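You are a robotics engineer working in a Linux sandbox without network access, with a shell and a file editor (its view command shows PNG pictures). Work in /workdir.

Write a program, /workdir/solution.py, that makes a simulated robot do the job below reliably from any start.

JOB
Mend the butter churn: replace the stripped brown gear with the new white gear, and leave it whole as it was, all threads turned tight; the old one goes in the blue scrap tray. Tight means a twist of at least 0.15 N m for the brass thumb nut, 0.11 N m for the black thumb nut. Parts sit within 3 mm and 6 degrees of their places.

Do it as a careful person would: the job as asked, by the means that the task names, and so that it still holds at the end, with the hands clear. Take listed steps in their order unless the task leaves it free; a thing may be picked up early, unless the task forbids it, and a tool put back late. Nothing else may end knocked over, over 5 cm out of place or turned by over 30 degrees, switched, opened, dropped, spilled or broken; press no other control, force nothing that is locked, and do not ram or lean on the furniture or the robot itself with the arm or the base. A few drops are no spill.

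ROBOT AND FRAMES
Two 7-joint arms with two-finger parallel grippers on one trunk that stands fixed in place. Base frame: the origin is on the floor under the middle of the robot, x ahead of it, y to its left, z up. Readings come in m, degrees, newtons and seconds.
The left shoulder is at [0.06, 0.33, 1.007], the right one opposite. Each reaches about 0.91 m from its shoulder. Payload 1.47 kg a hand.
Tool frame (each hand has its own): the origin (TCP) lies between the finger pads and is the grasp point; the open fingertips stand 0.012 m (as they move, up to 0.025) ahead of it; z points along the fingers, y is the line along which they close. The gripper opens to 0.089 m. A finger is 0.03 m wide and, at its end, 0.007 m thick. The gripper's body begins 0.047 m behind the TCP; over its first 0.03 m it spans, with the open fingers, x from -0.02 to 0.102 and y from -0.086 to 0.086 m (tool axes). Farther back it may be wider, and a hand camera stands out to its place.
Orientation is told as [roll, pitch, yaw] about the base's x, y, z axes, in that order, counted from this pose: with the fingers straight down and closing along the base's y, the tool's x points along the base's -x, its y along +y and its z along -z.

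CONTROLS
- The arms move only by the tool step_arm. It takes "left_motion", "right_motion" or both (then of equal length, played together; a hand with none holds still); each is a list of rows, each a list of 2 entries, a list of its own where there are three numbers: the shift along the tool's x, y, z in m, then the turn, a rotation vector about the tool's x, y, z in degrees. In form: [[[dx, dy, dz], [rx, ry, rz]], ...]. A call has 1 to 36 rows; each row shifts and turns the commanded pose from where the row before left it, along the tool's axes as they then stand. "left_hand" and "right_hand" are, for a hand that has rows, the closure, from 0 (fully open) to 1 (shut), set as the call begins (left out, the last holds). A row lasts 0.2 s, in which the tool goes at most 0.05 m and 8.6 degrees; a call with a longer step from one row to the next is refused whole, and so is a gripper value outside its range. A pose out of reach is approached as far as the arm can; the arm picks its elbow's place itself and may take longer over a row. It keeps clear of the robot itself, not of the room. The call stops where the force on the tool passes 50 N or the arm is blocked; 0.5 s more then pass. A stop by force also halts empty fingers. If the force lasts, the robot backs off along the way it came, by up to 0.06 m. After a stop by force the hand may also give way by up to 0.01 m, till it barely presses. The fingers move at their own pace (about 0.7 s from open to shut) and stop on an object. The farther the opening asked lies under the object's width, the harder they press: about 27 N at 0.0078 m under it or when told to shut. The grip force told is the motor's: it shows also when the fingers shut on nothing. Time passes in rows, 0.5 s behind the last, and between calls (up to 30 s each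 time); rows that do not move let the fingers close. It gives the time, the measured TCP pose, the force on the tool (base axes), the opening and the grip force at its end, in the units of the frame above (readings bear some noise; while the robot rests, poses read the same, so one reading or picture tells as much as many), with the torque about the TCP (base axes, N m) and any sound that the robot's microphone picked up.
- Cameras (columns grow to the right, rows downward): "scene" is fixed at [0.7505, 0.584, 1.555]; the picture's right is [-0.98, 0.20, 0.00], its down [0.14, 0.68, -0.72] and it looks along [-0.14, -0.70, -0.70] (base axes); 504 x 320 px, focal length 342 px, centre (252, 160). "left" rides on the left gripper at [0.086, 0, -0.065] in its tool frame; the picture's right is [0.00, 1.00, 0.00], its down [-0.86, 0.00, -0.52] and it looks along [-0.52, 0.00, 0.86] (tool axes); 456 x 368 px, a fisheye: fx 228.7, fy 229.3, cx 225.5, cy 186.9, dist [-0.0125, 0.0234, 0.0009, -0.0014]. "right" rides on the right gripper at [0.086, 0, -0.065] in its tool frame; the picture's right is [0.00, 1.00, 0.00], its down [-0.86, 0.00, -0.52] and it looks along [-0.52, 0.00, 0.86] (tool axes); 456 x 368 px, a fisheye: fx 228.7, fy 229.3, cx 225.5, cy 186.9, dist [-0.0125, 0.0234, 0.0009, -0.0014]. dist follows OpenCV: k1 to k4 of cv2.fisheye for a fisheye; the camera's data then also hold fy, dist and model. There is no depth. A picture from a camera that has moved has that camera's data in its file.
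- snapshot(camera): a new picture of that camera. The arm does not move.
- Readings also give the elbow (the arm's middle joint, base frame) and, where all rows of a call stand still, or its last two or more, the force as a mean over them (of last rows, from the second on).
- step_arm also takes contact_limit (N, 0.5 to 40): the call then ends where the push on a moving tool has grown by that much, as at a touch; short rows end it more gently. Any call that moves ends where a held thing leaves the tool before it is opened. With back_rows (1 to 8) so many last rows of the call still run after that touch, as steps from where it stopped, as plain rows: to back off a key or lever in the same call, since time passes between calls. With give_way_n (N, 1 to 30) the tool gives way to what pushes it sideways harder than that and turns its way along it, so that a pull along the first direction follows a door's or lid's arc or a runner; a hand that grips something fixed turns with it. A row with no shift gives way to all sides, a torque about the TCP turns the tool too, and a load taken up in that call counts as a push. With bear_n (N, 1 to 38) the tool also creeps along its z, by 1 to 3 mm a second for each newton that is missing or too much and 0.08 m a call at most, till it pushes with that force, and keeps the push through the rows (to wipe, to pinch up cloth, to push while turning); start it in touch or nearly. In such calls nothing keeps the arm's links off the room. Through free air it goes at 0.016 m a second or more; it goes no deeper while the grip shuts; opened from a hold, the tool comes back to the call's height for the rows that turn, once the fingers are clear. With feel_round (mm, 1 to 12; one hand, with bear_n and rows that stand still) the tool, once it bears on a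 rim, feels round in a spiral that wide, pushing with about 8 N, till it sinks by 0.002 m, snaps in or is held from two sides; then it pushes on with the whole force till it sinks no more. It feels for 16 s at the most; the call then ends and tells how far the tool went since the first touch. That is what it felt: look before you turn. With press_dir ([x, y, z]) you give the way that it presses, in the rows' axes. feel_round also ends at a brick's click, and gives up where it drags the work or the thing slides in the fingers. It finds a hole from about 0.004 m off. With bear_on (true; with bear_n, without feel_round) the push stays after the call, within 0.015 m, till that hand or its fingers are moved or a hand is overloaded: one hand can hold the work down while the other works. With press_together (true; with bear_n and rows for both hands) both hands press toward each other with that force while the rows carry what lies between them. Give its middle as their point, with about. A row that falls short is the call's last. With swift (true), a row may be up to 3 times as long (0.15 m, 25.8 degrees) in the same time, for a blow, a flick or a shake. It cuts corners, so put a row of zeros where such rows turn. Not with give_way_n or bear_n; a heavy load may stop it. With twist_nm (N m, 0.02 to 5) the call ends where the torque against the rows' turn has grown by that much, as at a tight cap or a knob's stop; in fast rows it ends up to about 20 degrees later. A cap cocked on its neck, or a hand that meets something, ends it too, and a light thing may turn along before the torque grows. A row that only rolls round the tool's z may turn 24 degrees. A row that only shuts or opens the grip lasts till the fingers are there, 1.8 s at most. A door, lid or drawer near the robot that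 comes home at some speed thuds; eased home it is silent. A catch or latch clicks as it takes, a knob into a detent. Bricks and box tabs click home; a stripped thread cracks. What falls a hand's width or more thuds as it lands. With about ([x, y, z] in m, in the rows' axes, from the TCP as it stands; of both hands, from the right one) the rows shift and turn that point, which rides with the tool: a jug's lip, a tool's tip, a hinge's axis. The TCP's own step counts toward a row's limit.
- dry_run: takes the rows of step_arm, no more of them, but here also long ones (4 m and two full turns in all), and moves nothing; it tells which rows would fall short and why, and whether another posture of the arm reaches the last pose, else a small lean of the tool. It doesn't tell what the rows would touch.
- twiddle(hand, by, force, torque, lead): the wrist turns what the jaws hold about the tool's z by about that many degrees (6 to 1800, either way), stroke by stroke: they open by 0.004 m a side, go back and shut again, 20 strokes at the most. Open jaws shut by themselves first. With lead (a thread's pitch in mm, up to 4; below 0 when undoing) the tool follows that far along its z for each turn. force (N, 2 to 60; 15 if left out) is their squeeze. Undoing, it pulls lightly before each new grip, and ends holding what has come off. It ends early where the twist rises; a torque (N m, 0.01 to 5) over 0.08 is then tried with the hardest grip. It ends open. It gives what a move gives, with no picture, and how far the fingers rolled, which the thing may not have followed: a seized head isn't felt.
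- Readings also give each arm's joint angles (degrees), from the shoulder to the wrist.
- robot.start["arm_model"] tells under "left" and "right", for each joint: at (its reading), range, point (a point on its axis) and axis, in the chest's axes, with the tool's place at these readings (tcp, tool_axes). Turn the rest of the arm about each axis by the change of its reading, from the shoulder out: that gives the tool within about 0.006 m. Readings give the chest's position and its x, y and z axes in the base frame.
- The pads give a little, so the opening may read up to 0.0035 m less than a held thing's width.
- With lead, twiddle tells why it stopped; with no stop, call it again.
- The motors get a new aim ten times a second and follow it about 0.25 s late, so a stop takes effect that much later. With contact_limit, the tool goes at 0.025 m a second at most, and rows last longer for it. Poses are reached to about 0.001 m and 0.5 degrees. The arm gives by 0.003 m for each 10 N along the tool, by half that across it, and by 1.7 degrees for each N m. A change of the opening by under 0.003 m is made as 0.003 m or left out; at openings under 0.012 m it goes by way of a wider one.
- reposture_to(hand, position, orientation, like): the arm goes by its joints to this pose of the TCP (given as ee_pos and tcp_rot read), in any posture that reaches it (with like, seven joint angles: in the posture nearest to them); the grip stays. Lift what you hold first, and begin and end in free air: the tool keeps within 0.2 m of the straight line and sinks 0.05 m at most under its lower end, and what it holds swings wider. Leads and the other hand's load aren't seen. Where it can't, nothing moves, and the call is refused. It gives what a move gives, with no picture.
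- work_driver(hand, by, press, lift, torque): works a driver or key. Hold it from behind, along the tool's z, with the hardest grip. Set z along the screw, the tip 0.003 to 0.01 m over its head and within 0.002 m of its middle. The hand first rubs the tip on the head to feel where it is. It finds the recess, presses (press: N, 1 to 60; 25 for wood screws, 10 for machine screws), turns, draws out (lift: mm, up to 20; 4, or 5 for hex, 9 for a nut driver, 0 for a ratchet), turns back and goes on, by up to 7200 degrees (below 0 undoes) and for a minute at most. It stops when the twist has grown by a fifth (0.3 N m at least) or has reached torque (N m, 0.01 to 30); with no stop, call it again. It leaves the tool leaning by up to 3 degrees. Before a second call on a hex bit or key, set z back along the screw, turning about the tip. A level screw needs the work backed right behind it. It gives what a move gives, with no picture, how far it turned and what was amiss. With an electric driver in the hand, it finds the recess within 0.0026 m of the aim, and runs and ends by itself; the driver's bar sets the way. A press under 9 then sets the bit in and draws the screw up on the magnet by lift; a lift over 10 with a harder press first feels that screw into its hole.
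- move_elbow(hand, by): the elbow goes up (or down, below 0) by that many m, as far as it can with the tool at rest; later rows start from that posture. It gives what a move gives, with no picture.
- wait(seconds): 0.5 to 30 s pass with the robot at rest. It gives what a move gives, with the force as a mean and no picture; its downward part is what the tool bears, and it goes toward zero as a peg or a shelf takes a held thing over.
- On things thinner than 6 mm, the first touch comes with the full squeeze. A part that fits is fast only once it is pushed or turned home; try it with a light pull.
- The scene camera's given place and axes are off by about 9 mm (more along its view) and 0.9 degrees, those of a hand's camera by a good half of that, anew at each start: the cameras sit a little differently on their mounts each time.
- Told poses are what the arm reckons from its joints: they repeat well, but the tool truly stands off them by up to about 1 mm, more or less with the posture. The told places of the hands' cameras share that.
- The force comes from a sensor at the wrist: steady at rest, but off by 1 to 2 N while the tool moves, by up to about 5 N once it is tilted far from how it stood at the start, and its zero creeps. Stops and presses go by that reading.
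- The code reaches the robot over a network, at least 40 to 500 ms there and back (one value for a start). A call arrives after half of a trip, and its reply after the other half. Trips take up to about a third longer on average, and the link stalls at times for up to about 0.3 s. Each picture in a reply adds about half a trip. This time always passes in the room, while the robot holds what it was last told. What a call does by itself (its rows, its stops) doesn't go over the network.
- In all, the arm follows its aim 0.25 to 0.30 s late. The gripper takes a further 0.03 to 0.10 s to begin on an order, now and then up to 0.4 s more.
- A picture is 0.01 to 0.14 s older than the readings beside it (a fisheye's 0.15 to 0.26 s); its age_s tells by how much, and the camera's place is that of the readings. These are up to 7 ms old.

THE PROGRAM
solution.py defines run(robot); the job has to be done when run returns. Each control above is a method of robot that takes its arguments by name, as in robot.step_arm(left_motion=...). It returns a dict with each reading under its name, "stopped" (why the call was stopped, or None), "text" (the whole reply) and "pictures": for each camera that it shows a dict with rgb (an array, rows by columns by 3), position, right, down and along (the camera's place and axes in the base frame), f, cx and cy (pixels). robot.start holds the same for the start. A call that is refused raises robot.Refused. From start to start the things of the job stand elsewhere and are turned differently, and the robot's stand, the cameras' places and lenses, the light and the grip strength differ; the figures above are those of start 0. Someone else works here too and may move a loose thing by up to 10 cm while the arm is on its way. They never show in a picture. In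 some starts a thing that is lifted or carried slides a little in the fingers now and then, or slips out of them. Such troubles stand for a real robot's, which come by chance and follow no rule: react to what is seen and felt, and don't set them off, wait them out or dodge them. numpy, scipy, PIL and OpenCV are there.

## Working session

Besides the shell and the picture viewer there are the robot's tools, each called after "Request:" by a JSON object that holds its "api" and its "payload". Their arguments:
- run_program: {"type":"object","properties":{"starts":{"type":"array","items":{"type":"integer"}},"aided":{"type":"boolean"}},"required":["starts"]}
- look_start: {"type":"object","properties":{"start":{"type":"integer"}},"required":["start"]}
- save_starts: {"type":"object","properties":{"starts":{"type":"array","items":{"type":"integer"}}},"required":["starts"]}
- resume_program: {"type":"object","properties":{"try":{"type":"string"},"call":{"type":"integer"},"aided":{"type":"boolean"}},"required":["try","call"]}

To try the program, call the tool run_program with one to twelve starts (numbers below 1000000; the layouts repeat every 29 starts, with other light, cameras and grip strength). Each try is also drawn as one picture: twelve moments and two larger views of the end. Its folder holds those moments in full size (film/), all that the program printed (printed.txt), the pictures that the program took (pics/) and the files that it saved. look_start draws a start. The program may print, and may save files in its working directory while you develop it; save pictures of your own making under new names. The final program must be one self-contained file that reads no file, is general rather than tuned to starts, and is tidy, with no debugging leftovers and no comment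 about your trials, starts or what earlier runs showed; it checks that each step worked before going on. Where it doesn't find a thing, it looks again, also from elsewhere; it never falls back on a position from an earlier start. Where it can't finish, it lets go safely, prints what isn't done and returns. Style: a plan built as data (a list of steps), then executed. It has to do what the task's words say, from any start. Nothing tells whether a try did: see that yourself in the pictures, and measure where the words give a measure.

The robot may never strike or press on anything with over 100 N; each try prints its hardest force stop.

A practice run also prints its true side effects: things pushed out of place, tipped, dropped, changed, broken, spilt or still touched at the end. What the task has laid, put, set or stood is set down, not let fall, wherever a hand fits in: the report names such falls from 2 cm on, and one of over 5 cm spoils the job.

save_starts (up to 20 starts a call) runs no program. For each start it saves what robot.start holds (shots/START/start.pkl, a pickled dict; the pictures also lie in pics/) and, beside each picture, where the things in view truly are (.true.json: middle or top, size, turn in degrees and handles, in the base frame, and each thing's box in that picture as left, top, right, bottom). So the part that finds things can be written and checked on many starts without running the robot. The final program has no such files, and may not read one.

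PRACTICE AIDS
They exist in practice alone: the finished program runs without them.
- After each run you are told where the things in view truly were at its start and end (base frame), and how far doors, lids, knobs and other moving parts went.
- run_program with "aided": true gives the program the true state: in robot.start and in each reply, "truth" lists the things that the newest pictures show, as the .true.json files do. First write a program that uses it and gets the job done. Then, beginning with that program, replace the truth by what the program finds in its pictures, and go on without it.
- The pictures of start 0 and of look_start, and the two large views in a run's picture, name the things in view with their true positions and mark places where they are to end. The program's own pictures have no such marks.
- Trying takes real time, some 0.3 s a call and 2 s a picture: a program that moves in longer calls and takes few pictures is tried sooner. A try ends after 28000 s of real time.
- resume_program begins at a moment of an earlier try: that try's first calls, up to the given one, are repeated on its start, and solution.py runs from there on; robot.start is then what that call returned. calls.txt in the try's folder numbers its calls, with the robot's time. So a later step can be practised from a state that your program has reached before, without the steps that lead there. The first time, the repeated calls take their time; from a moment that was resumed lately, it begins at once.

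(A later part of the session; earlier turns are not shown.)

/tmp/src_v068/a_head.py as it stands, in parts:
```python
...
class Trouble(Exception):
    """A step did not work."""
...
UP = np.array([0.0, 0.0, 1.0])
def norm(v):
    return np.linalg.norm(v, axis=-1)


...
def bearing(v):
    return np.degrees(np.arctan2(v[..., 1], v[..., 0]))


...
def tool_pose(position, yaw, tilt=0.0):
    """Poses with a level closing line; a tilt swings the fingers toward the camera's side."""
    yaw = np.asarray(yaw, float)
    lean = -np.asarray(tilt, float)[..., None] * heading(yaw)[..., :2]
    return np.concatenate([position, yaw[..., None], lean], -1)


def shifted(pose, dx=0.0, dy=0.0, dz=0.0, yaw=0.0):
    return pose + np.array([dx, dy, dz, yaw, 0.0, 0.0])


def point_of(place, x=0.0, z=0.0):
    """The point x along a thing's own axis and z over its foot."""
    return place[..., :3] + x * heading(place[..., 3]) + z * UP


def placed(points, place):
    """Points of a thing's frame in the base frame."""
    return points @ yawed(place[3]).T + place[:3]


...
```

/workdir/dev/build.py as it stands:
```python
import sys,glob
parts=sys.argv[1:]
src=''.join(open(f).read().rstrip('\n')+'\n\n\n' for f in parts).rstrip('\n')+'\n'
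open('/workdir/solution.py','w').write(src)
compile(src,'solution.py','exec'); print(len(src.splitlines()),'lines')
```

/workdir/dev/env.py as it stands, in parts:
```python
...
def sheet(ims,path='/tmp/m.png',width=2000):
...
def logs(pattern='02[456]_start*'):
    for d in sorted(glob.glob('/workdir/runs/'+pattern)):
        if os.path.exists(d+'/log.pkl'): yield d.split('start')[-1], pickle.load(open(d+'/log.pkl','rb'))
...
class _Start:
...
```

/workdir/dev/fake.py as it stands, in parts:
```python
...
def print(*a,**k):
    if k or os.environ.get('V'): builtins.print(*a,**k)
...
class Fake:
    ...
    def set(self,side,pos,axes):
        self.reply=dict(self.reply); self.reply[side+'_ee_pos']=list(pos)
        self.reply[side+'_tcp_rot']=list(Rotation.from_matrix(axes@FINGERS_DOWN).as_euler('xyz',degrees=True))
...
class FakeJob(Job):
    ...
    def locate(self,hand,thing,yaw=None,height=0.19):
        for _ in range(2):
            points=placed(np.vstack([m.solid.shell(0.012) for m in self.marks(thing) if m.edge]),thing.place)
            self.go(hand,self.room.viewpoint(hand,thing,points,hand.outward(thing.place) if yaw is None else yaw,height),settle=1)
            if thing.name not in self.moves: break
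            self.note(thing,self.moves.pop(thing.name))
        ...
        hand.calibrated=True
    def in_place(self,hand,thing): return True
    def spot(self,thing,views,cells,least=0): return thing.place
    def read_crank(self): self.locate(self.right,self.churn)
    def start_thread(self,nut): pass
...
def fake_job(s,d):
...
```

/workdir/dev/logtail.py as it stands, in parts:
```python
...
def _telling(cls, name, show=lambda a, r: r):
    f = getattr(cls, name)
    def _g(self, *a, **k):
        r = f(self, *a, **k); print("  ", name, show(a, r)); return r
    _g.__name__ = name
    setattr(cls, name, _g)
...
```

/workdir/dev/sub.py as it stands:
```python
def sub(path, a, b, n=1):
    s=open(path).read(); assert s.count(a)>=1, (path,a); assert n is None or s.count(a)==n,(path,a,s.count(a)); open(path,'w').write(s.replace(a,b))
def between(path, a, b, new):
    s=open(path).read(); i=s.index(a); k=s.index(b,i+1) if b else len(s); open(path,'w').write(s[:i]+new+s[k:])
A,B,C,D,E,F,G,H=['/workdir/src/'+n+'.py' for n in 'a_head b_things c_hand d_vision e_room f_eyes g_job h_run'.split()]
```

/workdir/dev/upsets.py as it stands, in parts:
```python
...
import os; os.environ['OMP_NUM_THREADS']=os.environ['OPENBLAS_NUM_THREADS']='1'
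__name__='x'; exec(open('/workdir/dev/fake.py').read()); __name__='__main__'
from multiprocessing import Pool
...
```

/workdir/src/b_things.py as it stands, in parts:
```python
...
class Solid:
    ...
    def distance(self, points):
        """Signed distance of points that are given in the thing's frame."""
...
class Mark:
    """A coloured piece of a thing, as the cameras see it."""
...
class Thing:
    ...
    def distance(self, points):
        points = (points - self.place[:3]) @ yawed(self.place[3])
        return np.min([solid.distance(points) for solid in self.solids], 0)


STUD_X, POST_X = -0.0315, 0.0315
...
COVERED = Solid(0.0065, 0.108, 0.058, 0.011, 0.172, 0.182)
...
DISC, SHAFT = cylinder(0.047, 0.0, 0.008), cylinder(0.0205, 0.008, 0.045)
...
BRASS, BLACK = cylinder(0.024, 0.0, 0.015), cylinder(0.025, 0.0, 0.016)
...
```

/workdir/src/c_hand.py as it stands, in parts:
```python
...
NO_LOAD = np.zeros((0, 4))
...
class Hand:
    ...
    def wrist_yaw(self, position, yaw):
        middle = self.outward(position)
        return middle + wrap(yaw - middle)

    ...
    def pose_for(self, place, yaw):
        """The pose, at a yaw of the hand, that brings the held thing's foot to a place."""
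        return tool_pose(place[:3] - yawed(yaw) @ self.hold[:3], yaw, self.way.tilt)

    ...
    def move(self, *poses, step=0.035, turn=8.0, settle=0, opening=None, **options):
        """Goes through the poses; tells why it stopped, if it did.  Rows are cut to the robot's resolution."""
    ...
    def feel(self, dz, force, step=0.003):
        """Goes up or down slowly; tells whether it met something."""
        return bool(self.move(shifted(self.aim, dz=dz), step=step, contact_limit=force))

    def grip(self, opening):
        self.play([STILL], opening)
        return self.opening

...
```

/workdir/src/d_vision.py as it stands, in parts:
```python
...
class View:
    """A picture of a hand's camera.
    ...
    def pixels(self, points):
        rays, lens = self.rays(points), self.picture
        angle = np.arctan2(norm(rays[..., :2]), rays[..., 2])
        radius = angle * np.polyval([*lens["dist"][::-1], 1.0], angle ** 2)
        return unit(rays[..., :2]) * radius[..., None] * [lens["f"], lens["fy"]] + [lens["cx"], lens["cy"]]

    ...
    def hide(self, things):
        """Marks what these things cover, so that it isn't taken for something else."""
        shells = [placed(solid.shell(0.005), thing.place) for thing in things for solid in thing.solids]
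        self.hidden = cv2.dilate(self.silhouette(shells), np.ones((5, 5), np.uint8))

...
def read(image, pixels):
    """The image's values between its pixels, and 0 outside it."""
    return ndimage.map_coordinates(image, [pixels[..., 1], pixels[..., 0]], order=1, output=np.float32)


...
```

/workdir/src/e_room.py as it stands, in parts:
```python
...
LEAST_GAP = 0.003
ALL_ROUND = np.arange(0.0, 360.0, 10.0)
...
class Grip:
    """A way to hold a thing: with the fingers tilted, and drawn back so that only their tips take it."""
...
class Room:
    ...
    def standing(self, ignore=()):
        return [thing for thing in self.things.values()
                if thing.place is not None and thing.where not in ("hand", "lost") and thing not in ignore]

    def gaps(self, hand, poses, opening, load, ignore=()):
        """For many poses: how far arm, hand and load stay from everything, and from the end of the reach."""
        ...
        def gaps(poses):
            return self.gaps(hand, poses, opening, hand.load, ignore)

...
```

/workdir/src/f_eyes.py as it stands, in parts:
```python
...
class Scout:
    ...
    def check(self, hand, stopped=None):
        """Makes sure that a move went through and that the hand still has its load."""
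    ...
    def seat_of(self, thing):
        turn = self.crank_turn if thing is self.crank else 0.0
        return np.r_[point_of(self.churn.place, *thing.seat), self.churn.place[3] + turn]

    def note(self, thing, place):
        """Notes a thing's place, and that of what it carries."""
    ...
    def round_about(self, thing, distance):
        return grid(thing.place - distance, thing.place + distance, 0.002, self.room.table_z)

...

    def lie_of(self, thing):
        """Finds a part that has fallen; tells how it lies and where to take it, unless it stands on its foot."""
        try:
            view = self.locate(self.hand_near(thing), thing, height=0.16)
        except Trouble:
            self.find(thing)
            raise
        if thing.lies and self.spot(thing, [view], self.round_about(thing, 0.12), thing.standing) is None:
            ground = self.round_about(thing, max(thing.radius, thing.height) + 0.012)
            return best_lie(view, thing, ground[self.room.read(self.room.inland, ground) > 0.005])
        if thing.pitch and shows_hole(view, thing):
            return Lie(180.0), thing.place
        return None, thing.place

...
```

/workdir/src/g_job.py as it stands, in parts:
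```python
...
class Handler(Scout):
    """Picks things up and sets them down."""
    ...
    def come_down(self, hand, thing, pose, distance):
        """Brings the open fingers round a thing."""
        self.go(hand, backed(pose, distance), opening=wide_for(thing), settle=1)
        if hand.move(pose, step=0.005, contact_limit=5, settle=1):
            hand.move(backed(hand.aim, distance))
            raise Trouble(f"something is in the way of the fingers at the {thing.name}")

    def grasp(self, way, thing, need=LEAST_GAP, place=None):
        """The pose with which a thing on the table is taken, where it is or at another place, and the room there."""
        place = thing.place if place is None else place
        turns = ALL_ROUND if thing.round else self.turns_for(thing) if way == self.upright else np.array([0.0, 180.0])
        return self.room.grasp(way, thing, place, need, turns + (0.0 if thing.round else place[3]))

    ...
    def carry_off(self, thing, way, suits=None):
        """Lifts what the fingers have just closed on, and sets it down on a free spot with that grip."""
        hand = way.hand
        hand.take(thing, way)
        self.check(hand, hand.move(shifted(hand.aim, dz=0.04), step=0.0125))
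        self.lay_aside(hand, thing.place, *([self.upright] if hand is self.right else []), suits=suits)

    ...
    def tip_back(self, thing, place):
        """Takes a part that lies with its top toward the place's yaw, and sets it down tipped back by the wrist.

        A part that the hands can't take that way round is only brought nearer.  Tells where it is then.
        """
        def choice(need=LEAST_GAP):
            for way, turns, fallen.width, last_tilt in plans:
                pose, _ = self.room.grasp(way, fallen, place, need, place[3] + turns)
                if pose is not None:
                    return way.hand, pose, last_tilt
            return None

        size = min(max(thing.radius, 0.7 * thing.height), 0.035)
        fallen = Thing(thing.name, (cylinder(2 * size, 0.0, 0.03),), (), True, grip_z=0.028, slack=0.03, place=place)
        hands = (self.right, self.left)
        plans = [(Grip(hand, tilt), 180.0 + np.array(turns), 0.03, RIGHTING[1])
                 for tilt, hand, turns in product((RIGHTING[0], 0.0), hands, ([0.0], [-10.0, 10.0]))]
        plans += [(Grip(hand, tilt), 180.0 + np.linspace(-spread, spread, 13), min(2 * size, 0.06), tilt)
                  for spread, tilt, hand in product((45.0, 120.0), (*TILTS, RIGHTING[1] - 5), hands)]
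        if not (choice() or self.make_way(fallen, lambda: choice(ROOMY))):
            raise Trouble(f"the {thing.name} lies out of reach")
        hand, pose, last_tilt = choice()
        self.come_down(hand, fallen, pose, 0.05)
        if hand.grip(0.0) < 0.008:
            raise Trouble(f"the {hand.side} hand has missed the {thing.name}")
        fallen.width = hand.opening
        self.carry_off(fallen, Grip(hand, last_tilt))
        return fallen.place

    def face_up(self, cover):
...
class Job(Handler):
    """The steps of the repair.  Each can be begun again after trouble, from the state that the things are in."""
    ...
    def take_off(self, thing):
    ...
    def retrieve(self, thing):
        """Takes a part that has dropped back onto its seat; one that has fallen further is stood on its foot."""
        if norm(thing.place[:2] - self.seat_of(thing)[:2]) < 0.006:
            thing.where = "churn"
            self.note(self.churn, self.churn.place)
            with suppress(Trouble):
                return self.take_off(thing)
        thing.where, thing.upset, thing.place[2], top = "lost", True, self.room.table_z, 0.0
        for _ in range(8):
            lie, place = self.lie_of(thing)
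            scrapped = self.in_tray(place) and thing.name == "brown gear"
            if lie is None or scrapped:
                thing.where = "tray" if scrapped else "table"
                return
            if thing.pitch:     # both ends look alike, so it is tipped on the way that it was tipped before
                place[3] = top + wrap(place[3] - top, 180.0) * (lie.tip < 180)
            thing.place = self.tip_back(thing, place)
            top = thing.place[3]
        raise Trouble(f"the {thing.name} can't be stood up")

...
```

View /tmp/m.png

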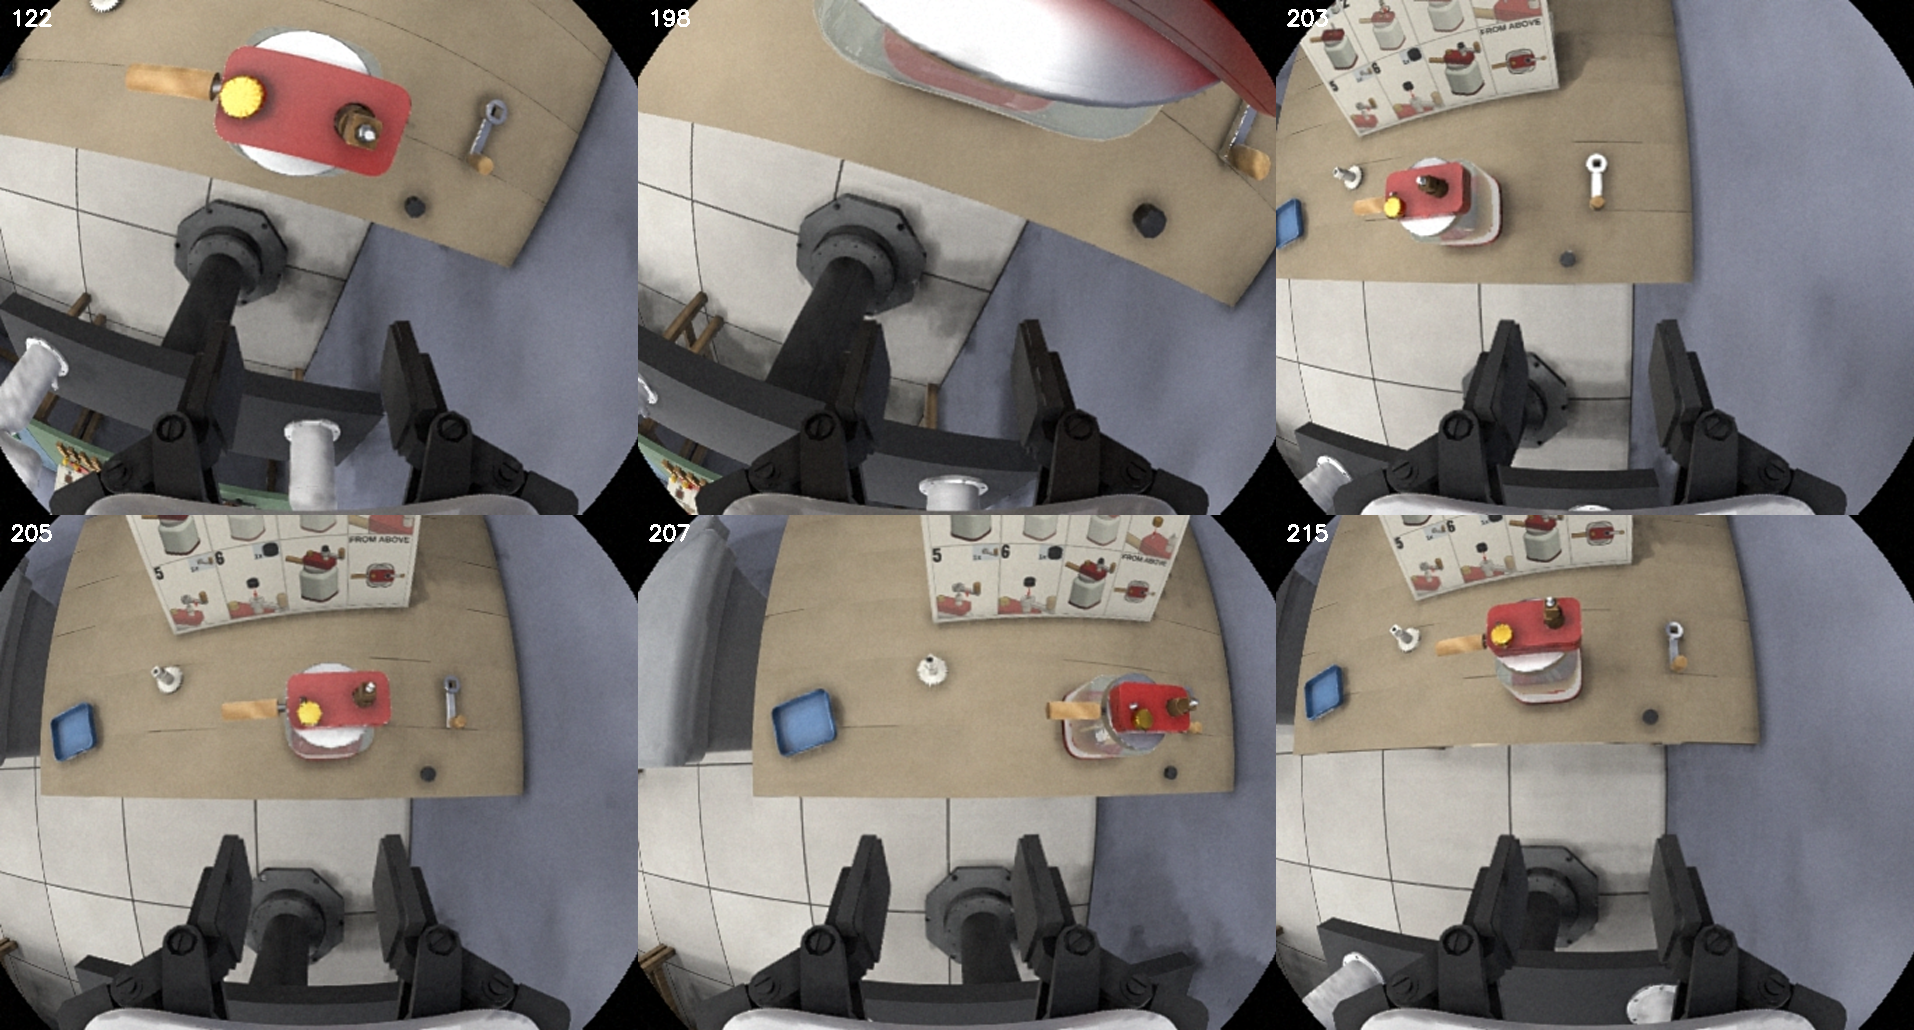

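```bash
cd /workdir; cat > /tmp/e2.py <<'E'
exec(open('dev/sub.py').read())
sub(G,'''        hand, pose, last_tilt = choice()
        self.come_down(hand, fallen, pose, 0.05)
        if hand.grip(0.0) < 0.008:
            raise Trouble(f"the {hand.side} hand has missed the {thing.name}")
        fallen.width = hand.opening
        self.carry_off(fallen, Grip(hand, last_tilt))
        return fallen.place
''','''        return self.gather(fallen, *choice())

    def gather(self, fallen, pose, way):
        """Takes a fallen part at a pose, however wide it is there, and sets it down with a grip; tells where."""
        hand = way.hand
        self.come_down(hand, fallen, pose, 0.05)
        if hand.grip(0.0) < 0.008:
            raise Trouble(f"the {hand.side} hand has missed the {fallen.name}")
        fallen.width = hand.opening
        self.carry_off(fallen, way)
        return fallen.place

    def take_down(self, nut):
        """Lifts a loose nut off the cover; the fingers pass the nearer post on either side."""
        yaw = bearing(min((point_of(self.churn.place, x) - nut.place[:3] for x in (STUD_X, POST_X)), key=norm))
        pose, _ = self.room.grasp(self.upright, nut, nut.place, LEAST_GAP, [yaw, yaw + 180.0])
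        if pose is None:
            raise Trouble(f"the {nut.name} lies out of reach")
        nut.place = self.gather(replace(nut), pose, self.upright)
''')
sub(G,'''                    return way.hand, pose, last_tilt
''','''                    return pose, Grip(way.hand, last_tilt)
''')
sub(G,'''        if norm(thing.place[:2] - self.seat_of(thing)[:2]) < 0.006:
            thing.where = "churn"
            self.note(self.churn, self.churn.place)
            with suppress(Trouble):
                return self.take_off(thing)
''','''        perched = thing.pitch and self.cover.where == "churn" and self.seen_on_cover(thing)
        if norm(thing.place[:2] - self.seat_of(thing)[:2]) < 0.006:
            thing.where = "churn"
            self.note(self.churn, self.churn.place)
            with suppress(Trouble):
                return self.take_off(thing)
        elif perched:
            self.take_down(thing)
''')
sub(F,'''    def lie_of(self, thing):
''','''    def seen_on_cover(self, nut):
        """Whether a nut has come to rest on the churn's cover; notes its place there."""
        view = self.locate(self.right, self.churn)
        view.hide([replace(thing, solids=tuple(solid for solid in thing.solids if solid != DISC))
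                   for thing in self.room.standing([self.cover]) if thing.where == "churn"])
        cells = self.round_about(self.cover, 0.08) + COVERED.top * UP
        score, place = search([view], nut.marks, cells, [0.0], self.cover.distance(cells) < 0.001)
        if score > 0.55:
            nut.place = place
        return score > 0.55

    def lie_of(self, thing):
''')
sub('/workdir/dev/fake.py','''    def in_place(self,hand,thing): return True
''','''    def in_place(self,hand,thing): return True
    def seen_on_cover(self,nut): self.locate(self.right,self.churn); return False
''')
E
python3 /tmp/e2.py; awk 'length>120' src/*.py
cat > /tmp/fp3.py <<'E'
import os; os.environ['OMP_NUM_THREADS']=os.environ['OPENBLAS_NUM_THREADS']='1'
exec(open('/workdir/dev/env.py').read())
from multiprocessing import Pool
cv2.setNumThreads(1)
_s=search; last=[0]
def search(*a):
    r=_s(*a); last[0]=r[0]; return r
def one(f):
    d=pickle.load(open(f,'rb')); L=d['log']; out=[]
    for e in L:
        if e['who'][-2:]!=['locate','snap'] or not {'take_off','install','read_crank'}&set(e['who'][-3:-2]) or e['things']['cover'][0]!='churn': continue
        job=Job(_Start(d['start'])); job.room.table_z=e['table_z']
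        for n,(w,p) in e['things'].items(): job.things[n].where,job.things[n].place=w,p
        job.locate=lambda *a: View(e['pic'],e['mount'],e['free'])
        for n in ('brass nut','black nut'):
            t=job.things[n]; w,p=t.where,t.place
            if w=='churn' and n=='black nut' and job.crank.where!='churn': continue
            t.where='lost'; job.seen_on_cover(t); out.append((n,w,round(float(last[0]),2),round(float(norm(t.place[:2]-job.seat_of(t)[:2])),4),f.split('/')[-2],e['n'])); t.where,t.place=w,p
    return out
with Pool(2) as P: R=sum(P.map(one,sorted(glob.glob('/workdir/runs/0[5-7]*/log.pkl'))),[])
for k in sorted({r[:2] for r in R}):
    r=sorted((x for x in R if x[:2]==k),key=lambda x:x[2]); print(k,len(r),np.percentile([x[2] for x in r],[0,5,50,95,100]),'off seat',np.percentile([x[3] for x in r],[50,95,100]),r[0][4:],r[-1][4:])
E
time python3 /tmp/fp3.py
```

```text
('black nut', 'churn') 193 [0.    0.    0.    0.034 0.25 ] off seat [0. 0. 0.] ('052_start146', 22) ('052_start167', 25)
('black nut', 'table') 352 [0.   0.   0.   0.03 0.23] off seat [0.1571 0.2736 0.3189] ('051_start131', 392) ('061_start1032', 259)
('brass nut', 'churn') 433 [0.14 0.26 0.79 0.96 0.99] off seat [0.0009 0.0021 0.0221] ('071_start356', 24) ('064_start1039', 499)
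('brass nut', 'table') 112 [0.   0.   0.   0.13 0.27] off seat [0.2287 0.3003 0.342 ] ('051_start131', 308) ('056_start219', 157)
real	0m6.045s
user	0m8.311s
sys	0m2.680s
```

```bash
cd /workdir; sed -i "s/out.append((n,w,/out.append((n,w+job.crank.where,/" /tmp/fp3.py; cat >> /tmp/fp3.py <<'E'
r=sorted((x for x in R if x[:2]==('brass nut','churntable')),key=lambda x:x[2]); print([x[2:] for x in r[:10]])
ims=[]
for x in r[:8]:
    e=[e for e in pickle.load(open(f'/workdir/runs/{x[4]}/log.pkl','rb'))['log'] if e['n']==x[5]][0]
    v=View(e['pic'],e['mount']); c=v.pixels(e['things']['cover'][1][:3]).astype(int); k=70
    ims.append(cv2.resize(np.ascontiguousarray(e['pic']['rgb'][max(c[1]-k,0):c[1]+k,max(c[0]-k,0):c[0]+k,::-1]),None,fx=2,fy=2))
sheet(ims,'/tmp/m.png',1200)
E
python3 /tmp/fp3.py
```

```text
('black nut', 'churnchurn') 193 [0.    0.    0.    0.034 0.25 ] off seat [0. 0. 0.] ('052_start146', 22) ('052_start167', 25)
('black nut', 'tablechurn') 127 [0.   0.   0.   0.02 0.19] off seat [0.1576 0.2765 0.3183] ('051_start131', 409) ('061_start1032', 370)
('black nut', 'tabletable') 225 [0.    0.    0.    0.048 0.23 ] off seat [0.1568 0.2722 0.3189] ('051_start131', 392) ('061_start1032', 259)
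('brass nut', 'churnchurn') 320 [0.14 0.26 0.79 0.96 0.99] off seat [0.0009 0.0022 0.0221] ('071_start356', 24) ('064_start1039', 499)
('brass nut', 'churntable') 113 [0.18 0.24 0.79 0.96 0.98] off seat [0.001  0.002  0.0023] ('071_start356', 95) ('070_start353', 93)
('brass nut', 'tabletable') 112 [0.   0.   0.   0.13 0.27] off seat [0.2287 0.3003 0.342 ] ('051_start131', 308) ('056_start219', 157)
[(0.18, 0.0, '071_start356', 95), (0.19, 0.0, '052_start146', 323), (0.2, 0.0, '054_start1000', 95), (0.2, 0.0, '054_start1000', 356), (0.23, 0.0, '052_start150', 367), (0.24, 0.0, '056_start216', 93), (0.24, 0.0, '058_start301', 103), (0.26, 0.0, '059_start329', 93), (0.3, 0.0, '054_start1008', 331), (0.32, 0.0, '052_start146', 93)]
```

View /tmp/m.png

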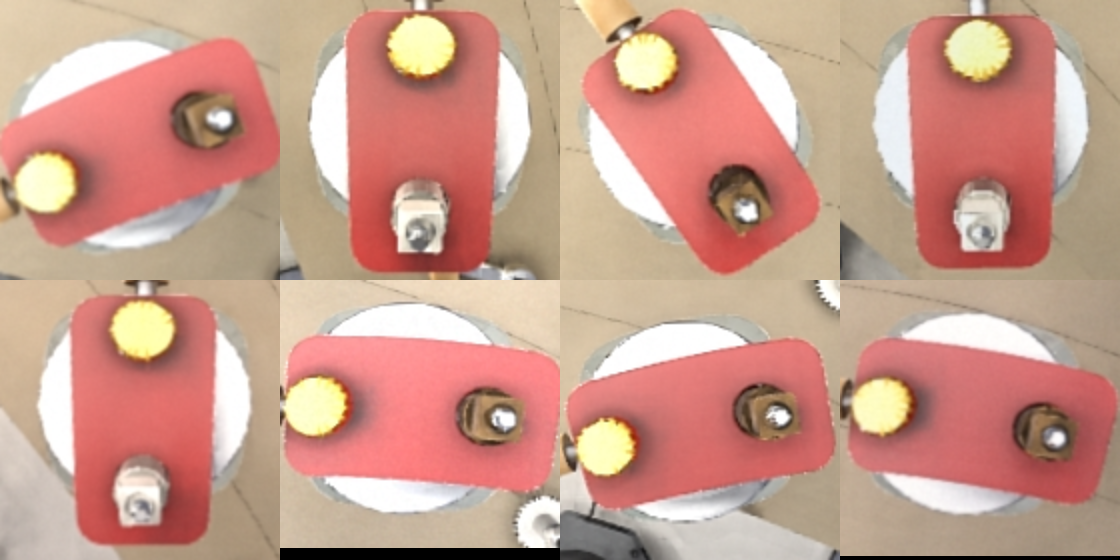

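```bash
cd /workdir; python3 - <<'E'
exec(open('dev/sub.py').read())
sub(F,'''        cells = self.round_about(self.cover, 0.08) + COVERED.top * UP
        score, place = search([view], nut.marks, cells, [0.0], self.cover.distance(cells) < 0.001)
''','''        marks = [Mark(BRASS, "amber")] if BRASS in nut.solids else nut.marks       # so near the lamp, brass is pale
        cells = self.round_about(self.cover, 0.08) + COVERED.top * UP
        score, place = search([view], marks, cells, [0.0], self.cover.distance(cells) < 0.001)
''')
sub(F,"# so near the lamp, brass is pale","# glare makes brass pale")
E
awk 'length>120' src/*.py; python3 /tmp/fp3.py
```

```text
('black nut', 'churnchurn') 193 [0.    0.    0.    0.034 0.25 ] off seat [0. 0. 0.] ('052_start146', 22) ('052_start167', 25)
('black nut', 'tablechurn') 127 [0.   0.   0.   0.02 0.19] off seat [0.1576 0.2765 0.3183] ('051_start131', 409) ('061_start1032', 370)
('black nut', 'tabletable') 225 [0.    0.    0.    0.048 0.23 ] off seat [0.1568 0.2722 0.3189] ('051_start131', 392) ('061_start1032', 259)
('brass nut', 'churnchurn') 320 [0.28   0.8495 0.89   0.94   0.96  ] off seat [0.0011 0.0022 0.0221] ('071_start356', 24) ('061_start1035', 416)
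('brass nut', 'churntable') 113 [0.37  0.834 0.91  0.96  0.98 ] off seat [0.0011 0.0018 0.0023] ('071_start356', 95) ('052_start166', 313)
('brass nut', 'tabletable') 112 [0.02 0.11 0.22 0.32 0.39] off seat [0.2287 0.3003 0.342 ] ('056_start204', 280) ('056_start219', 157)
[(0.37, 0.0, '071_start356', 95), (0.39, 0.0, '054_start1000', 95), (0.63, 0.0018, '052_start146', 323), (0.63, 0.0013, '054_start1000', 356), (0.74, 0.0009, '056_start216', 93), (0.81, 0.0007, '058_start301', 103), (0.85, 0.0018, '059_start329', 93), (0.86, 0.0009, '061_start1028', 93), (0.87, 0.0002, '052_start152', 95), (0.87, 0.0009, '054_start1004', 93)]
```

```bash
cd /workdir; cat > dev/perchtail.py <<'E'
# ---- development only: leaves each nut on the cover once, as if it had slipped
_RNG, _DONE = np.random.default_rng(int(time.time())), set()
_lay = Handler.lay_aside
def _perching(self, hand, near, *ways, **k):
    nut = hand.held
    if nut.pitch and nut.name not in _DONE and nut is self.things[nut.name]:
        _DONE.add(nut.name)
        x, y = (_RNG.uniform(-0.03, 0.0), _RNG.choice([-0.018, 0.018])) if nut.name == "brass nut" else (-0.002, _RNG.uniform(-0.015, 0.015))
        place = np.r_[placed(np.array([x, y, COVERED.top]), self.churn.place), 0.0]
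        yaw = hand.wrist_yaw(place, self.churn.place[3] + 90.0 * (nut.name == "brass nut" and x < -0.018))
        pose = hand.pose_for(place, yaw)
        hand.move(shifted(hand.aim, dz=0.07)); hand.move(shifted(pose, dz=0.075)); hand.move(shifted(pose, dz=0.03))
        hand.feel(-0.028, 2); hand.grip(nut.width + 0.008); hand.move(shifted(hand.aim, dz=0.07)); hand.move(shifted(hand.aim, dy=-0.05))
        hand.grip(0.0); print("! perched", nut.name, round(x, 3), round(y, 3))
        self.check(hand)
    return _lay(self, hand, near, *ways, **k)
Handler.lay_aside = _perching
_telling(Scout, "seen_on_cover", lambda a, r: (a[0].name, r, a[0].place))
PLAN = PLAN[:7] + PLAN[12:]
E
python3 dev/build.py src/*.py dev/logtail.py dev/perchtail.py
```

```text
2044 lines
```

Request:
{"api": "run_program", "payload": {"starts": [362,363,364,365], "aided": true}}

```text
start 362: the program ran to its end; ended at 433 s after 200 calls; force stops 0; side effects: none; picture: runs/076_start362/film.png
truly, at the start (base frame, m): butter churn middle [0.693, -0.165, 0.855], turned -134.0 degrees; new white gear middle [0.59, -0.391, 0.77], turned -30.0 degrees; gear cover middle [0.665, -0.193, 0.917], turned -134.0 degrees; churn crank middle [0.627, -0.234, 0.963], turned -134.0 degrees; brass thumb nut middle [0.692, -0.166, 0.929], turned -134.0 degrees; black thumb nut middle [0.648, -0.211, 0.969], turned -134.0 degrees; stripped brown gear middle [0.648, -0.211, 0.93], turned -134.0 degrees; churn scrap top [0.629, 0.104, 0.744], turned -122.0 degrees; blue scrap tray middle [0.629, 0.104, 0.751], turned -122.0 degrees
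truly, at the end (base frame, m): butter churn middle [0.693, -0.165, 0.855], turned -134.0 degrees; new white gear middle [0.59, -0.391, 0.77], turned -30.0 degrees; gear cover middle [0.666, -0.194, 0.917], turned -134.0 degrees; churn crank middle [0.671, -0.51, 0.762], turned 161.0 degrees; brass thumb nut middle [0.69, -0.194, 0.93], turned 56.0 degrees; black thumb nut middle [0.655, -0.012, 0.748], turned 154.0 degrees; stripped brown gear middle [0.649, -0.212, 0.93], turned -133.0 degrees; churn scrap top [0.629, 0.104, 0.744], turned -122.0 degrees
! perched black nut -0.002 -0.006
Trouble at 'take off the black nut': the black nut has slipped out of the right hand
! perched brass nut -0.01 0.018
Trouble at 'take off the brass nut': the brass nut has slipped out of the right hand
Trouble at 'take off the brass nut': the brass nut lies out of reach
Trouble at 'take off the brass nut': the brass nut lies out of reach
Trouble at 'take off the brass nut': the brass nut lies out of reach
Trouble at 'take off the brass nut': the brass nut lies out of reach
Trouble at 'take off the brass nut': the brass nut lies out of reach
Trouble at 'take off the brass nut': the brass nut lies out of reach
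Trouble at 'take off the brass nut': the brass nut lies out of reach
Not done: take off the brass nut; screw on the brass nut; fit the crank; screw on the black nut; stand the churn where it stood; point the crank as it was; take the hands away

start 363: the program ran to its end; ended at 427 s after 190 calls; force stops 0; side effects: none; picture: runs/076_start363/film.png
truly, at the start (base frame, m): butter churn middle [0.645, -0.14, 0.855], turned -76.0 degrees; new white gear middle [0.671, 0.094, 0.77], turned -156.0 degrees; gear cover middle [0.654, -0.179, 0.917], turned -76.0 degrees; churn crank middle [0.668, -0.233, 0.963], turned -76.0 degrees; brass thumb nut middle [0.645, -0.142, 0.929], turned -76.0 degrees; black thumb nut middle [0.66, -0.203, 0.969], turned -76.0 degrees; stripped brown gear middle [0.66, -0.203, 0.93], turned -76.0 degrees; churn scrap top [0.646, 0.209, 0.744], turned -79.0 degrees
truly, at the end (base frame, m): butter churn middle [0.644, -0.14, 0.855], turned -76.0 degrees; new white gear middle [0.671, 0.094, 0.77], turned -156.0 degrees; gear cover middle [0.654, -0.179, 0.917], turned -76.0 degrees; churn crank middle [0.73, -0.395, 0.762], turned 170.0 degrees; brass thumb nut middle [0.668, -0.159, 0.929], turned -136.0 degrees; black thumb nut middle [0.566, -0.325, 0.748], turned 138.0 degrees; stripped brown gear middle [0.661, -0.203, 0.93], turned -76.0 degrees; churn scrap top [0.646, 0.209, 0.744], turned -79.0 degrees
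! perched black nut -0.002 -0.006
Trouble at 'take off the black nut': the black nut has slipped out of the right hand
! perched brass nut -0.01 0.018
Trouble at 'take off the brass nut': the brass nut has slipped out of the right hand
Trouble at 'take off the brass nut': the brass nut lies out of reach
Trouble at 'take off the brass nut': the brass nut lies out of reach
Trouble at 'take off the brass nut': the brass nut lies out of reach
Trouble at 'take off the brass nut': the brass nut lies out of reach
Trouble at 'take off the brass nut': the brass nut lies out of reach
Trouble at 'take off the brass nut': the brass nut lies out of reach
Trouble at 'take off the brass nut': the brass nut lies out of reach
Not done: take off the brass nut; screw on the brass nut; fit the crank; screw on the black nut; stand the churn where it stood; point the crank as it was; take the hands away

start 364: the program ran to its end; ended at 427 s after 190 calls; force stops 0; side effects: none; picture: runs/076_start364/film.png
truly, at the start (base frame, m): butter churn middle [0.689, -0.119, 0.855], turned -102.0 degrees; new white gear middle [0.748, -0.271, 0.77], turned 83.0 degrees; gear cover middle [0.681, -0.157, 0.917], turned -102.0 degrees; churn crank middle [0.669, -0.213, 0.963], turned -102.0 degrees; brass thumb nut middle [0.689, -0.12, 0.929], turned -102.0 degrees; black thumb nut middle [0.676, -0.182, 0.969], turned -102.0 degrees; stripped brown gear middle [0.676, -0.182, 0.93], turned -102.0 degrees; churn scrap top [0.625, 0.078, 0.744], turned -58.0 degrees; blue scrap tray middle [0.625, 0.078, 0.751], turned -58.0 degrees
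truly, at the end (base frame, m): butter churn middle [0.689, -0.118, 0.855], turned -102.0 degrees; new white gear middle [0.748, -0.271, 0.77], turned 83.0 degrees; gear cover middle [0.682, -0.157, 0.917], turned -102.0 degrees; churn crank middle [0.657, -0.539, 0.762], turned 160.0 degrees; brass thumb nut middle [0.666, -0.138, 0.93], turned 174.0 degrees; black thumb nut middle [0.595, -0.31, 0.748], turned 105.0 degrees; stripped brown gear middle [0.677, -0.182, 0.93], turned -101.0 degrees; churn scrap top [0.625, 0.078, 0.744], turned -58.0 degrees
! perched black nut -0.002 -0.005
Trouble at 'take off the black nut': the black nut has slipped out of the right hand
! perched brass nut -0.009 -0.018
Trouble at 'take off the brass nut': the brass nut has slipped out of the right hand
Trouble at 'take off the brass nut': the brass nut lies out of reach
Trouble at 'take off the brass nut': the brass nut lies out of reach
Trouble at 'take off the brass nut': the brass nut lies out of reach
Trouble at 'take off the brass nut': the brass nut lies out of reach
Trouble at 'take off the brass nut': the brass nut lies out of reach
Trouble at 'take off the brass nut': the brass nut lies out of reach
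Trouble at 'take off the brass nut': the brass nut lies out of reach
Not done: take off the brass nut; screw on the brass nut; fit the crank; screw on the black nut; stand the churn where it stood; point the crank as it was; take the hands away

start 365: the program ran to its end; ended at 866 s after 385 calls; force stops 0; side effects: none; picture: runs/076_start365/film.png
truly, at the start (base frame, m): butter churn middle [0.724, -0.166, 0.855], turned -102.0 degrees; new white gear middle [0.853, -0.109, 0.77], turned 47.0 degrees; gear cover middle [0.715, -0.204, 0.917], turned -102.0 degrees; churn crank middle [0.703, -0.259, 0.963], turned -102.0 degrees; brass thumb nut middle [0.723, -0.167, 0.929], turned -102.0 degrees; black thumb nut middle [0.71, -0.229, 0.969], turned -102.0 degrees; stripped brown gear middle [0.71, -0.229, 0.93], turned -102.0 degrees; churn scrap top [0.716, 0.314, 0.744], turned -105.0 degrees
truly, at the end (base frame, m): butter churn middle [0.708, -0.173, 0.855], turned -102.0 degrees; new white gear middle [0.853, -0.109, 0.77], turned 47.0 degrees; gear cover middle [0.699, -0.212, 0.917], turned -103.0 degrees; churn crank middle [0.688, -0.268, 0.964], turned -103.0 degrees; brass thumb nut middle [0.708, -0.175, 0.929], turned -46.0 degrees; black thumb nut middle [0.695, -0.237, 0.969], turned -176.0 degrees; churn scrap top [0.716, 0.314, 0.744], turned -105.0 degrees
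! perched black nut -0.002 -0.006
Trouble at 'take off the black nut': the black nut has slipped out of the right hand
! perched brass nut -0.01 0.018
Trouble at 'take off the brass nut': the brass nut has slipped out of the right hand
The churn is mended.
```

```bash
cd /workdir; cp dev/keep/clean_v075.py solution.py; for s in 362 363 364 365; do grep -E "seen_on_cover \(|perched|lie_of \(" runs/076_start$s/trace.txt | cut -c1-150 | head -7; echo; done; grep -n "perched brass" -B7 -A32 runs/076_start365/trace.txt | cut -c1-210
```

```text
! perched black nut -0.002 -0.006
   seen_on_cover ('black nut', np.True_, array([ 0.6687, -0.1824,  0.9234,  0.    ]))
   lie_of (None, array([ 0.656 , -0.0103,  0.7414,  0.    ]))
! perched brass nut -0.01 0.018
   seen_on_cover ('brass nut', np.True_, array([ 0.6908, -0.1929,  0.9234,  0.    ]))
   seen_on_cover ('brass nut', np.True_, array([ 0.6908, -0.1928,  0.9234,  0.    ]))
   seen_on_cover ('brass nut', np.True_, array([ 0.691 , -0.1926,  0.9234,  0.    ]))

! perched black nut -0.002 -0.006
   seen_on_cover ('black nut', np.True_, array([ 0.6467, -0.1723,  0.9222,  0.    ]))
   lie_of (None, array([ 0.5667, -0.3248,  0.7402,  0.    ]))
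! perched brass nut -0.01 0.018
   seen_on_cover ('brass nut', np.True_, array([ 0.6686, -0.1584,  0.9222,  0.    ]))
   seen_on_cover ('brass nut', np.True_, array([ 0.6686, -0.1584,  0.9222,  0.    ]))
   seen_on_cover ('brass nut', np.True_, array([ 0.6687, -0.1583,  0.9222,  0.    ]))

! perched black nut -0.002 -0.005
   seen_on_cover ('black nut', np.True_, array([ 0.6796, -0.1469,  0.9222,  0.    ]))
   lie_of (None, array([ 0.5961, -0.3093,  0.7402,  0.    ]))
! perched brass nut -0.009 -0.018
   seen_on_cover ('brass nut', np.True_, array([ 0.6658, -0.1382,  0.9222,  0.    ]))
   seen_on_cover ('brass nut', np.True_, array([ 0.6657, -0.1382,  0.9222,  0.    ]))
   seen_on_cover ('brass nut', np.True_, array([ 0.6657, -0.1382,  0.9222,  0.    ]))

! perched black nut -0.002 -0.006
   seen_on_cover ('black nut', np.True_, array([ 0.7136, -0.1937,  0.9223,  0.    ]))
   lie_of (None, array([ 0.6552, -0.0085,  0.7403,  0.    ]))
! perched brass nut -0.01 0.018
   seen_on_cover ('brass nut', np.True_, array([ 0.7152, -0.1979,  0.9223,  0.    ]))
   lie_of (None, array([ 0.6112, -0.0543,  0.7403,  0.    ]))

265-#168 t395 r attempt>remove>move 12r {} p[ 0.7205 -0.1707  1.0037] r[  0.5  -0.5 -22.7] F[-0.6  0.   0.2] T[-0.01 -0.09  0.  ] w0.0239 j[  11   54   10   30   -8   95 -142] 
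266-#169 t398 r attempt>remove>move 10r {} p[ 0.7308 -0.1879  0.9853] r[  0.3  -0.2 -86.5] F[-0.8 -0.1  0.2] T[ 0.01 -0.11 -0.01] w0.0239 j[ 12  58   1  25  -1  96 -81] 
267-#170 t400 r remove>feel>move 10r {'contact_limit': 2} p[ 0.7309 -0.1879  0.9568] r[  0.3  -0.2 -86.4] F[-0.6  0.   0.4] T[-0.02 -0.07  0.01] w0.0239 j[ 12  51  -1  43   0  86 -82] 
268-#171 t402 r attempt>remove>grip 1r {'right_hand': 0.6396396396396397} p[ 0.731  -0.1879  0.957 ] r[  0.4  -0.2 -86.4] F[-0.7 -0.1  0.6] T[-0.01 -0.09  0.01] w0.032 j[ 12  51  -1  43   0  86 -82] 
269-#172 t403 r attempt>remove>move 2r {} p[ 0.7288 -0.1879  0.9918] r[  0.4  -0.2 -86.4] F[-0.7  0.2  0.9] T[-0.03 -0.1  -0.01] w0.032 j[ 12  60  -1  21   1  99 -82] 
270-#173 t404 r attempt>remove>move 2r {} p[ 0.7278 -0.2357  0.9916] r[  0.2   0.  -86.4] F[-1.4  3.6  1.5] T[-0.05 -0.03 -0.06] w0.032 j[  8  49  -1  41   1  90 -86] 
271-#174 t405 r attempt>remove>grip 1r {'right_hand': 1.0} p[ 0.7281 -0.2377  0.9913] r[  0.3   0.  -86.4] F[-0.7  0.2  1. ] T[-0.04 -0.1   0.  ] w0.0 j[  8  49  -1  41   1  90 -86] 
272:! perched brass nut -0.01 0.018
273-#175 t406 r remove>check>grip 1r {'right_hand': 0.4369369369369369} p[ 0.7282 -0.2383  0.9924] r[  0.3   0.  -86.4] F[ 0.4 -0.7  2.5] T[-0.08 -0.1   0.03] w0.0497 j[  8  49  -1  41   1  90 -86] 
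274-#176 t408 r check>feel>move 6r {'contact_limit': 5} p[ 0.727  -0.2382  1.0202] r[  0.6   0.1 -86.4] F[-0.6  0.2  0.7] T[-0.04 -0.07  0.  ] w0.0497 j[  8  56  -1  24   1 100 -86] 
275-Trouble at 'take off the brass nut': the brass nut has slipped out of the right hand
276-   set_elbow 0.094
277-#177 t412 r go>travel>move 14r {} p[ 0.6403 -0.2188  1.0417] r[   0.     0.1 -168.7] F[-0.5  0.   0.7] T[-0.02 -0.06  0.01] w0.0497 j[ 20  24 -12  74   5  83  -3] 
278-#178 snap 13 retrieve>seen_on_cover>locate>snap [buttec [0.708 -0.175 0.855] -99 0] [whiteg [0.853 -0.109 0.77] 47 0] [gearc [0.701 -0.215 0.917] -101 0] [churnc [0.609 -0.395 0.762] 170 0] [thumbn [0.716 -
279-   search 0.73 [  0.7028  -0.2075   0.7403 257.4941]
280-   fit 1.0 [  0.7024  -0.2075   0.7403 259.3262] 
281-   fit 0.0 [  0.7168  -0.1975   0.7403 257.4941] 
282-   note churn [  0.7024  -0.2075   0.7403 259.3262]
283-   search 0.99 [ 0.7152 -0.1979  0.9223  0.    ]
284-   seen_on_cover ('brass nut', np.True_, array([ 0.7152, -0.1979,  0.9223,  0.    ]))
285-   set_elbow 0.084
286-#179 t415 r go>travel>move 14r {'right_hand': 0.4369369369369369} p[ 0.715  -0.1975  0.9994] r[  0.1  -0.1 108.1] F[-0.7  0.4  0.8] T[-0.06 -0.1  -0.01] w0.0497 j[ 20  49 -21  42  16  92  78] 
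287-#180 t418 r gather>come_down>move 11r {'contact_limit': 5} p[ 0.7149 -0.1981  0.9508] r[  0.2  -0.1 108.2] F[-0.3  0.   0.7] T[-0.01 -0.04  0.  ] w0.0497 j[ 22  46 -21  55  15  81  77] 
288-#181 t420 r take_down>gather>grip 1r {'right_hand': 1.0} p[ 0.7148 -0.1981  0.95  ] r[  0.2  -0.1 108.2] F[-0.3  0.6  0.9] T[-0.12 -0.02  0.  ] w0.0236 j[ 22  46 -21  55  15  81  77] 
289-#182 t421 r gather>carry_off>move 4r {} p[ 0.7155 -0.1983  0.9901] r[  0.1  -0.1 108.2] F[-1.   0.  -0.1] T[ 0.   -0.12 -0.01] w0.0236 j[ 20  48 -21  45  15  89  78] 
290-   set_elbow 0.085
291-#183 t426 r go>travel>move 17r {} p[ 0.6094 -0.0555  0.7961] r[  -0.1    0.1 -150.1] F[-0.9  0.3 -0.1] T[-0.06 -0.12  0.01] w0.0236 j[29 39 -3 91  3 50 -5] 
292-#184 t429 r put>feel>move 12r {'contact_limit': 3} p[ 0.6105 -0.0555  0.7679] r[  -0.1    0.1 -150.1] F[-0.3  0.2  0.2] T[-0.04 -0.06  0.01] w0.0236 j[29 42 -3 91  3 47 -5] stopped in row 10 (right hand): t
293-#185 t430 r put>release>grip 1r {'right_hand': 0.4414414414414415} p[ 0.6105 -0.0555  0.7679] r[  -0.1    0.1 -150.1] F[-0.4  0.3  0.6] T[-0.06 -0.05  0.  ] w0.0497 j[29 42 -3 91  3 47 -5] 
294-#186 t431 r put>release>move 1r {} p[ 0.6101 -0.056   0.797 ] r[  -0.1    0.1 -150.1] F[-0.3  0.5  0.3] T[-0.09 -0.02  0.01] w0.0497 j[29 39 -3 91  3 50 -5] 
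295-   set_elbow 0.097
296-#187 t433 r go>travel>move 6r {} p[ 0.533  -0.0939  0.8427] r[  -0.2    0.2 -153.4] F[-0.7  0.1  1. ] T[-0.02 -0.08  0.01] w0.0497 j[ 30  20  -4 113   2  47  -2] 
297-#188 snap 14 retrieve>lie_of>locate>snap [buttec [0.708 -0.175 0.855] -99 0] [whiteg [0.853 -0.109 0.77] 47 0] [gearc [0.701 -0.215 0.917] -101 0] [churnc [0.609 -0.395 0.762] 170 0] [thumbn [0.611 -0.055 0
298-   search 0.93 [ 0.6122 -0.0552  0.7403  0.    ]
299-   fit 1.0 [ 0.6112 -0.0543  0.7403  0.    ] 
300-   note brass nut [ 0.6112 -0.0543  0.7403  0.    ]
301-   search 0.95 [ 0.6112 -0.0543  0.7403  0.    ]
302-   lie_of (None, array([ 0.6112, -0.0543,  0.7403,  0.    ]))
303-   set_elbow 0.098
304-#189 t435 r go>travel>move 5r {} p[ 0.5797 -0.0496  0.8436] r[   0.2   -0.3 -151.5] F[-0.7  0.3  0.6] T[-0.04 -0.1   0.  ] w0.0497 j[31 31 -3 96  2 54 -1] 
```

```bash
cd /workdir; cat > /tmp/per.py <<'E'
__name__='x'; exec(open('/workdir/dev/fake.py').read())
s,d=list(logs())[14]; job=fake_job(s,d); hand=job.right
for nutn in ('brass nut','black nut'):
  nut=job.things[nutn]
  for n in ('black nut','brass nut','crank'): job.things[n].where='churn'
  if nutn=='brass nut':
    for n in ('black nut','crank'): job.things[n].where='lost'
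  nut.where='lost'; job.note(job.churn,job.churn.place)
  res={}
  for x,y in product(np.arange(-0.046,0.06,0.004),np.arange(-0.028,0.029,0.004)):
    p=np.r_[placed(np.array([x,y,COVERED.top]),job.churn.place),0.0]
    if min(t.distance(p[:3]+[0,0,z]) for t in job.room.standing([job.cover]) for z in (0.0085,))<0.0121 and min(t.distance(p[:3]+[0,0,0.0085]) for t in job.room.standing([job.cover]))<0.0121: continue
    yaw=bearing(min((point_of(job.churn.place,k)-p[:3] for k in (STUD_X,POST_X)),key=norm))
    for name,turns in (('0',[0]),('28',[0,-14,14,-28,28])):
        r=job.room.grasp(job.upright,nut,p,LEAST_GAP,np.add.outer([yaw,yaw+180],turns).ravel())[0] is not None
        res.setdefault(name,[]).append(r)
    res.setdefault('all',[]).append(job.room.grasp(job.upright,nut,p,LEAST_GAP)[0] is not None)
    yaws=hand.wrist_yaw(p,ALL_ROUND); poses=tool_pose(np.tile(point_of(p,z=nut.grip_z),(36,1)),yaws)
    ok=job.room.gaps(hand,poses,nut.width+0.006,NO_LOAD,[job.cover])>0
    res.setdefault('closed',[]).append(ok.any() and job.room.grasp(job.upright,nut,p,LEAST_GAP,yaws[ok])[0] is not None)
  builtins.print(nutn,{k:(len(v),round(np.mean(v),2)) for k,v in res.items()})
E
python3 /tmp/per.py
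```

```text
brass nut {'0': (264, np.float64(0.77)), '28': (264, np.float64(0.98)), 'all': (264, np.float64(1.0)), 'closed': (264, np.float64(1.0))}
black nut {'0': (196, np.float64(0.31)), '28': (196, np.float64(0.53)), 'all': (196, np.float64(0.59)), 'closed': (196, np.float64(0.46))}
```

```bash
cd /workdir; python3 - <<'E'
exec(open('dev/sub.py').read())
sub(G,'''        pose, _ = self.room.grasp(self.upright, nut, nut.place, LEAST_GAP, [yaw, yaw + 180.0])
''','''        yaws = yaw + np.add.outer([0.0, 180.0], np.linspace(-28.0, 28.0, 5)).ravel()
        pose, _ = self.room.grasp(self.upright, nut, nut.place, LEAST_GAP, yaws)
''')
sub('/workdir/dev/perchtail.py','int(time.time())','int.from_bytes(__import__("os").urandom(4),"big")')
E
awk 'length>120' src/*.py; python3 dev/build.py src/*.py dev/logtail.py dev/perchtail.py
```

```text
2045 lines
```

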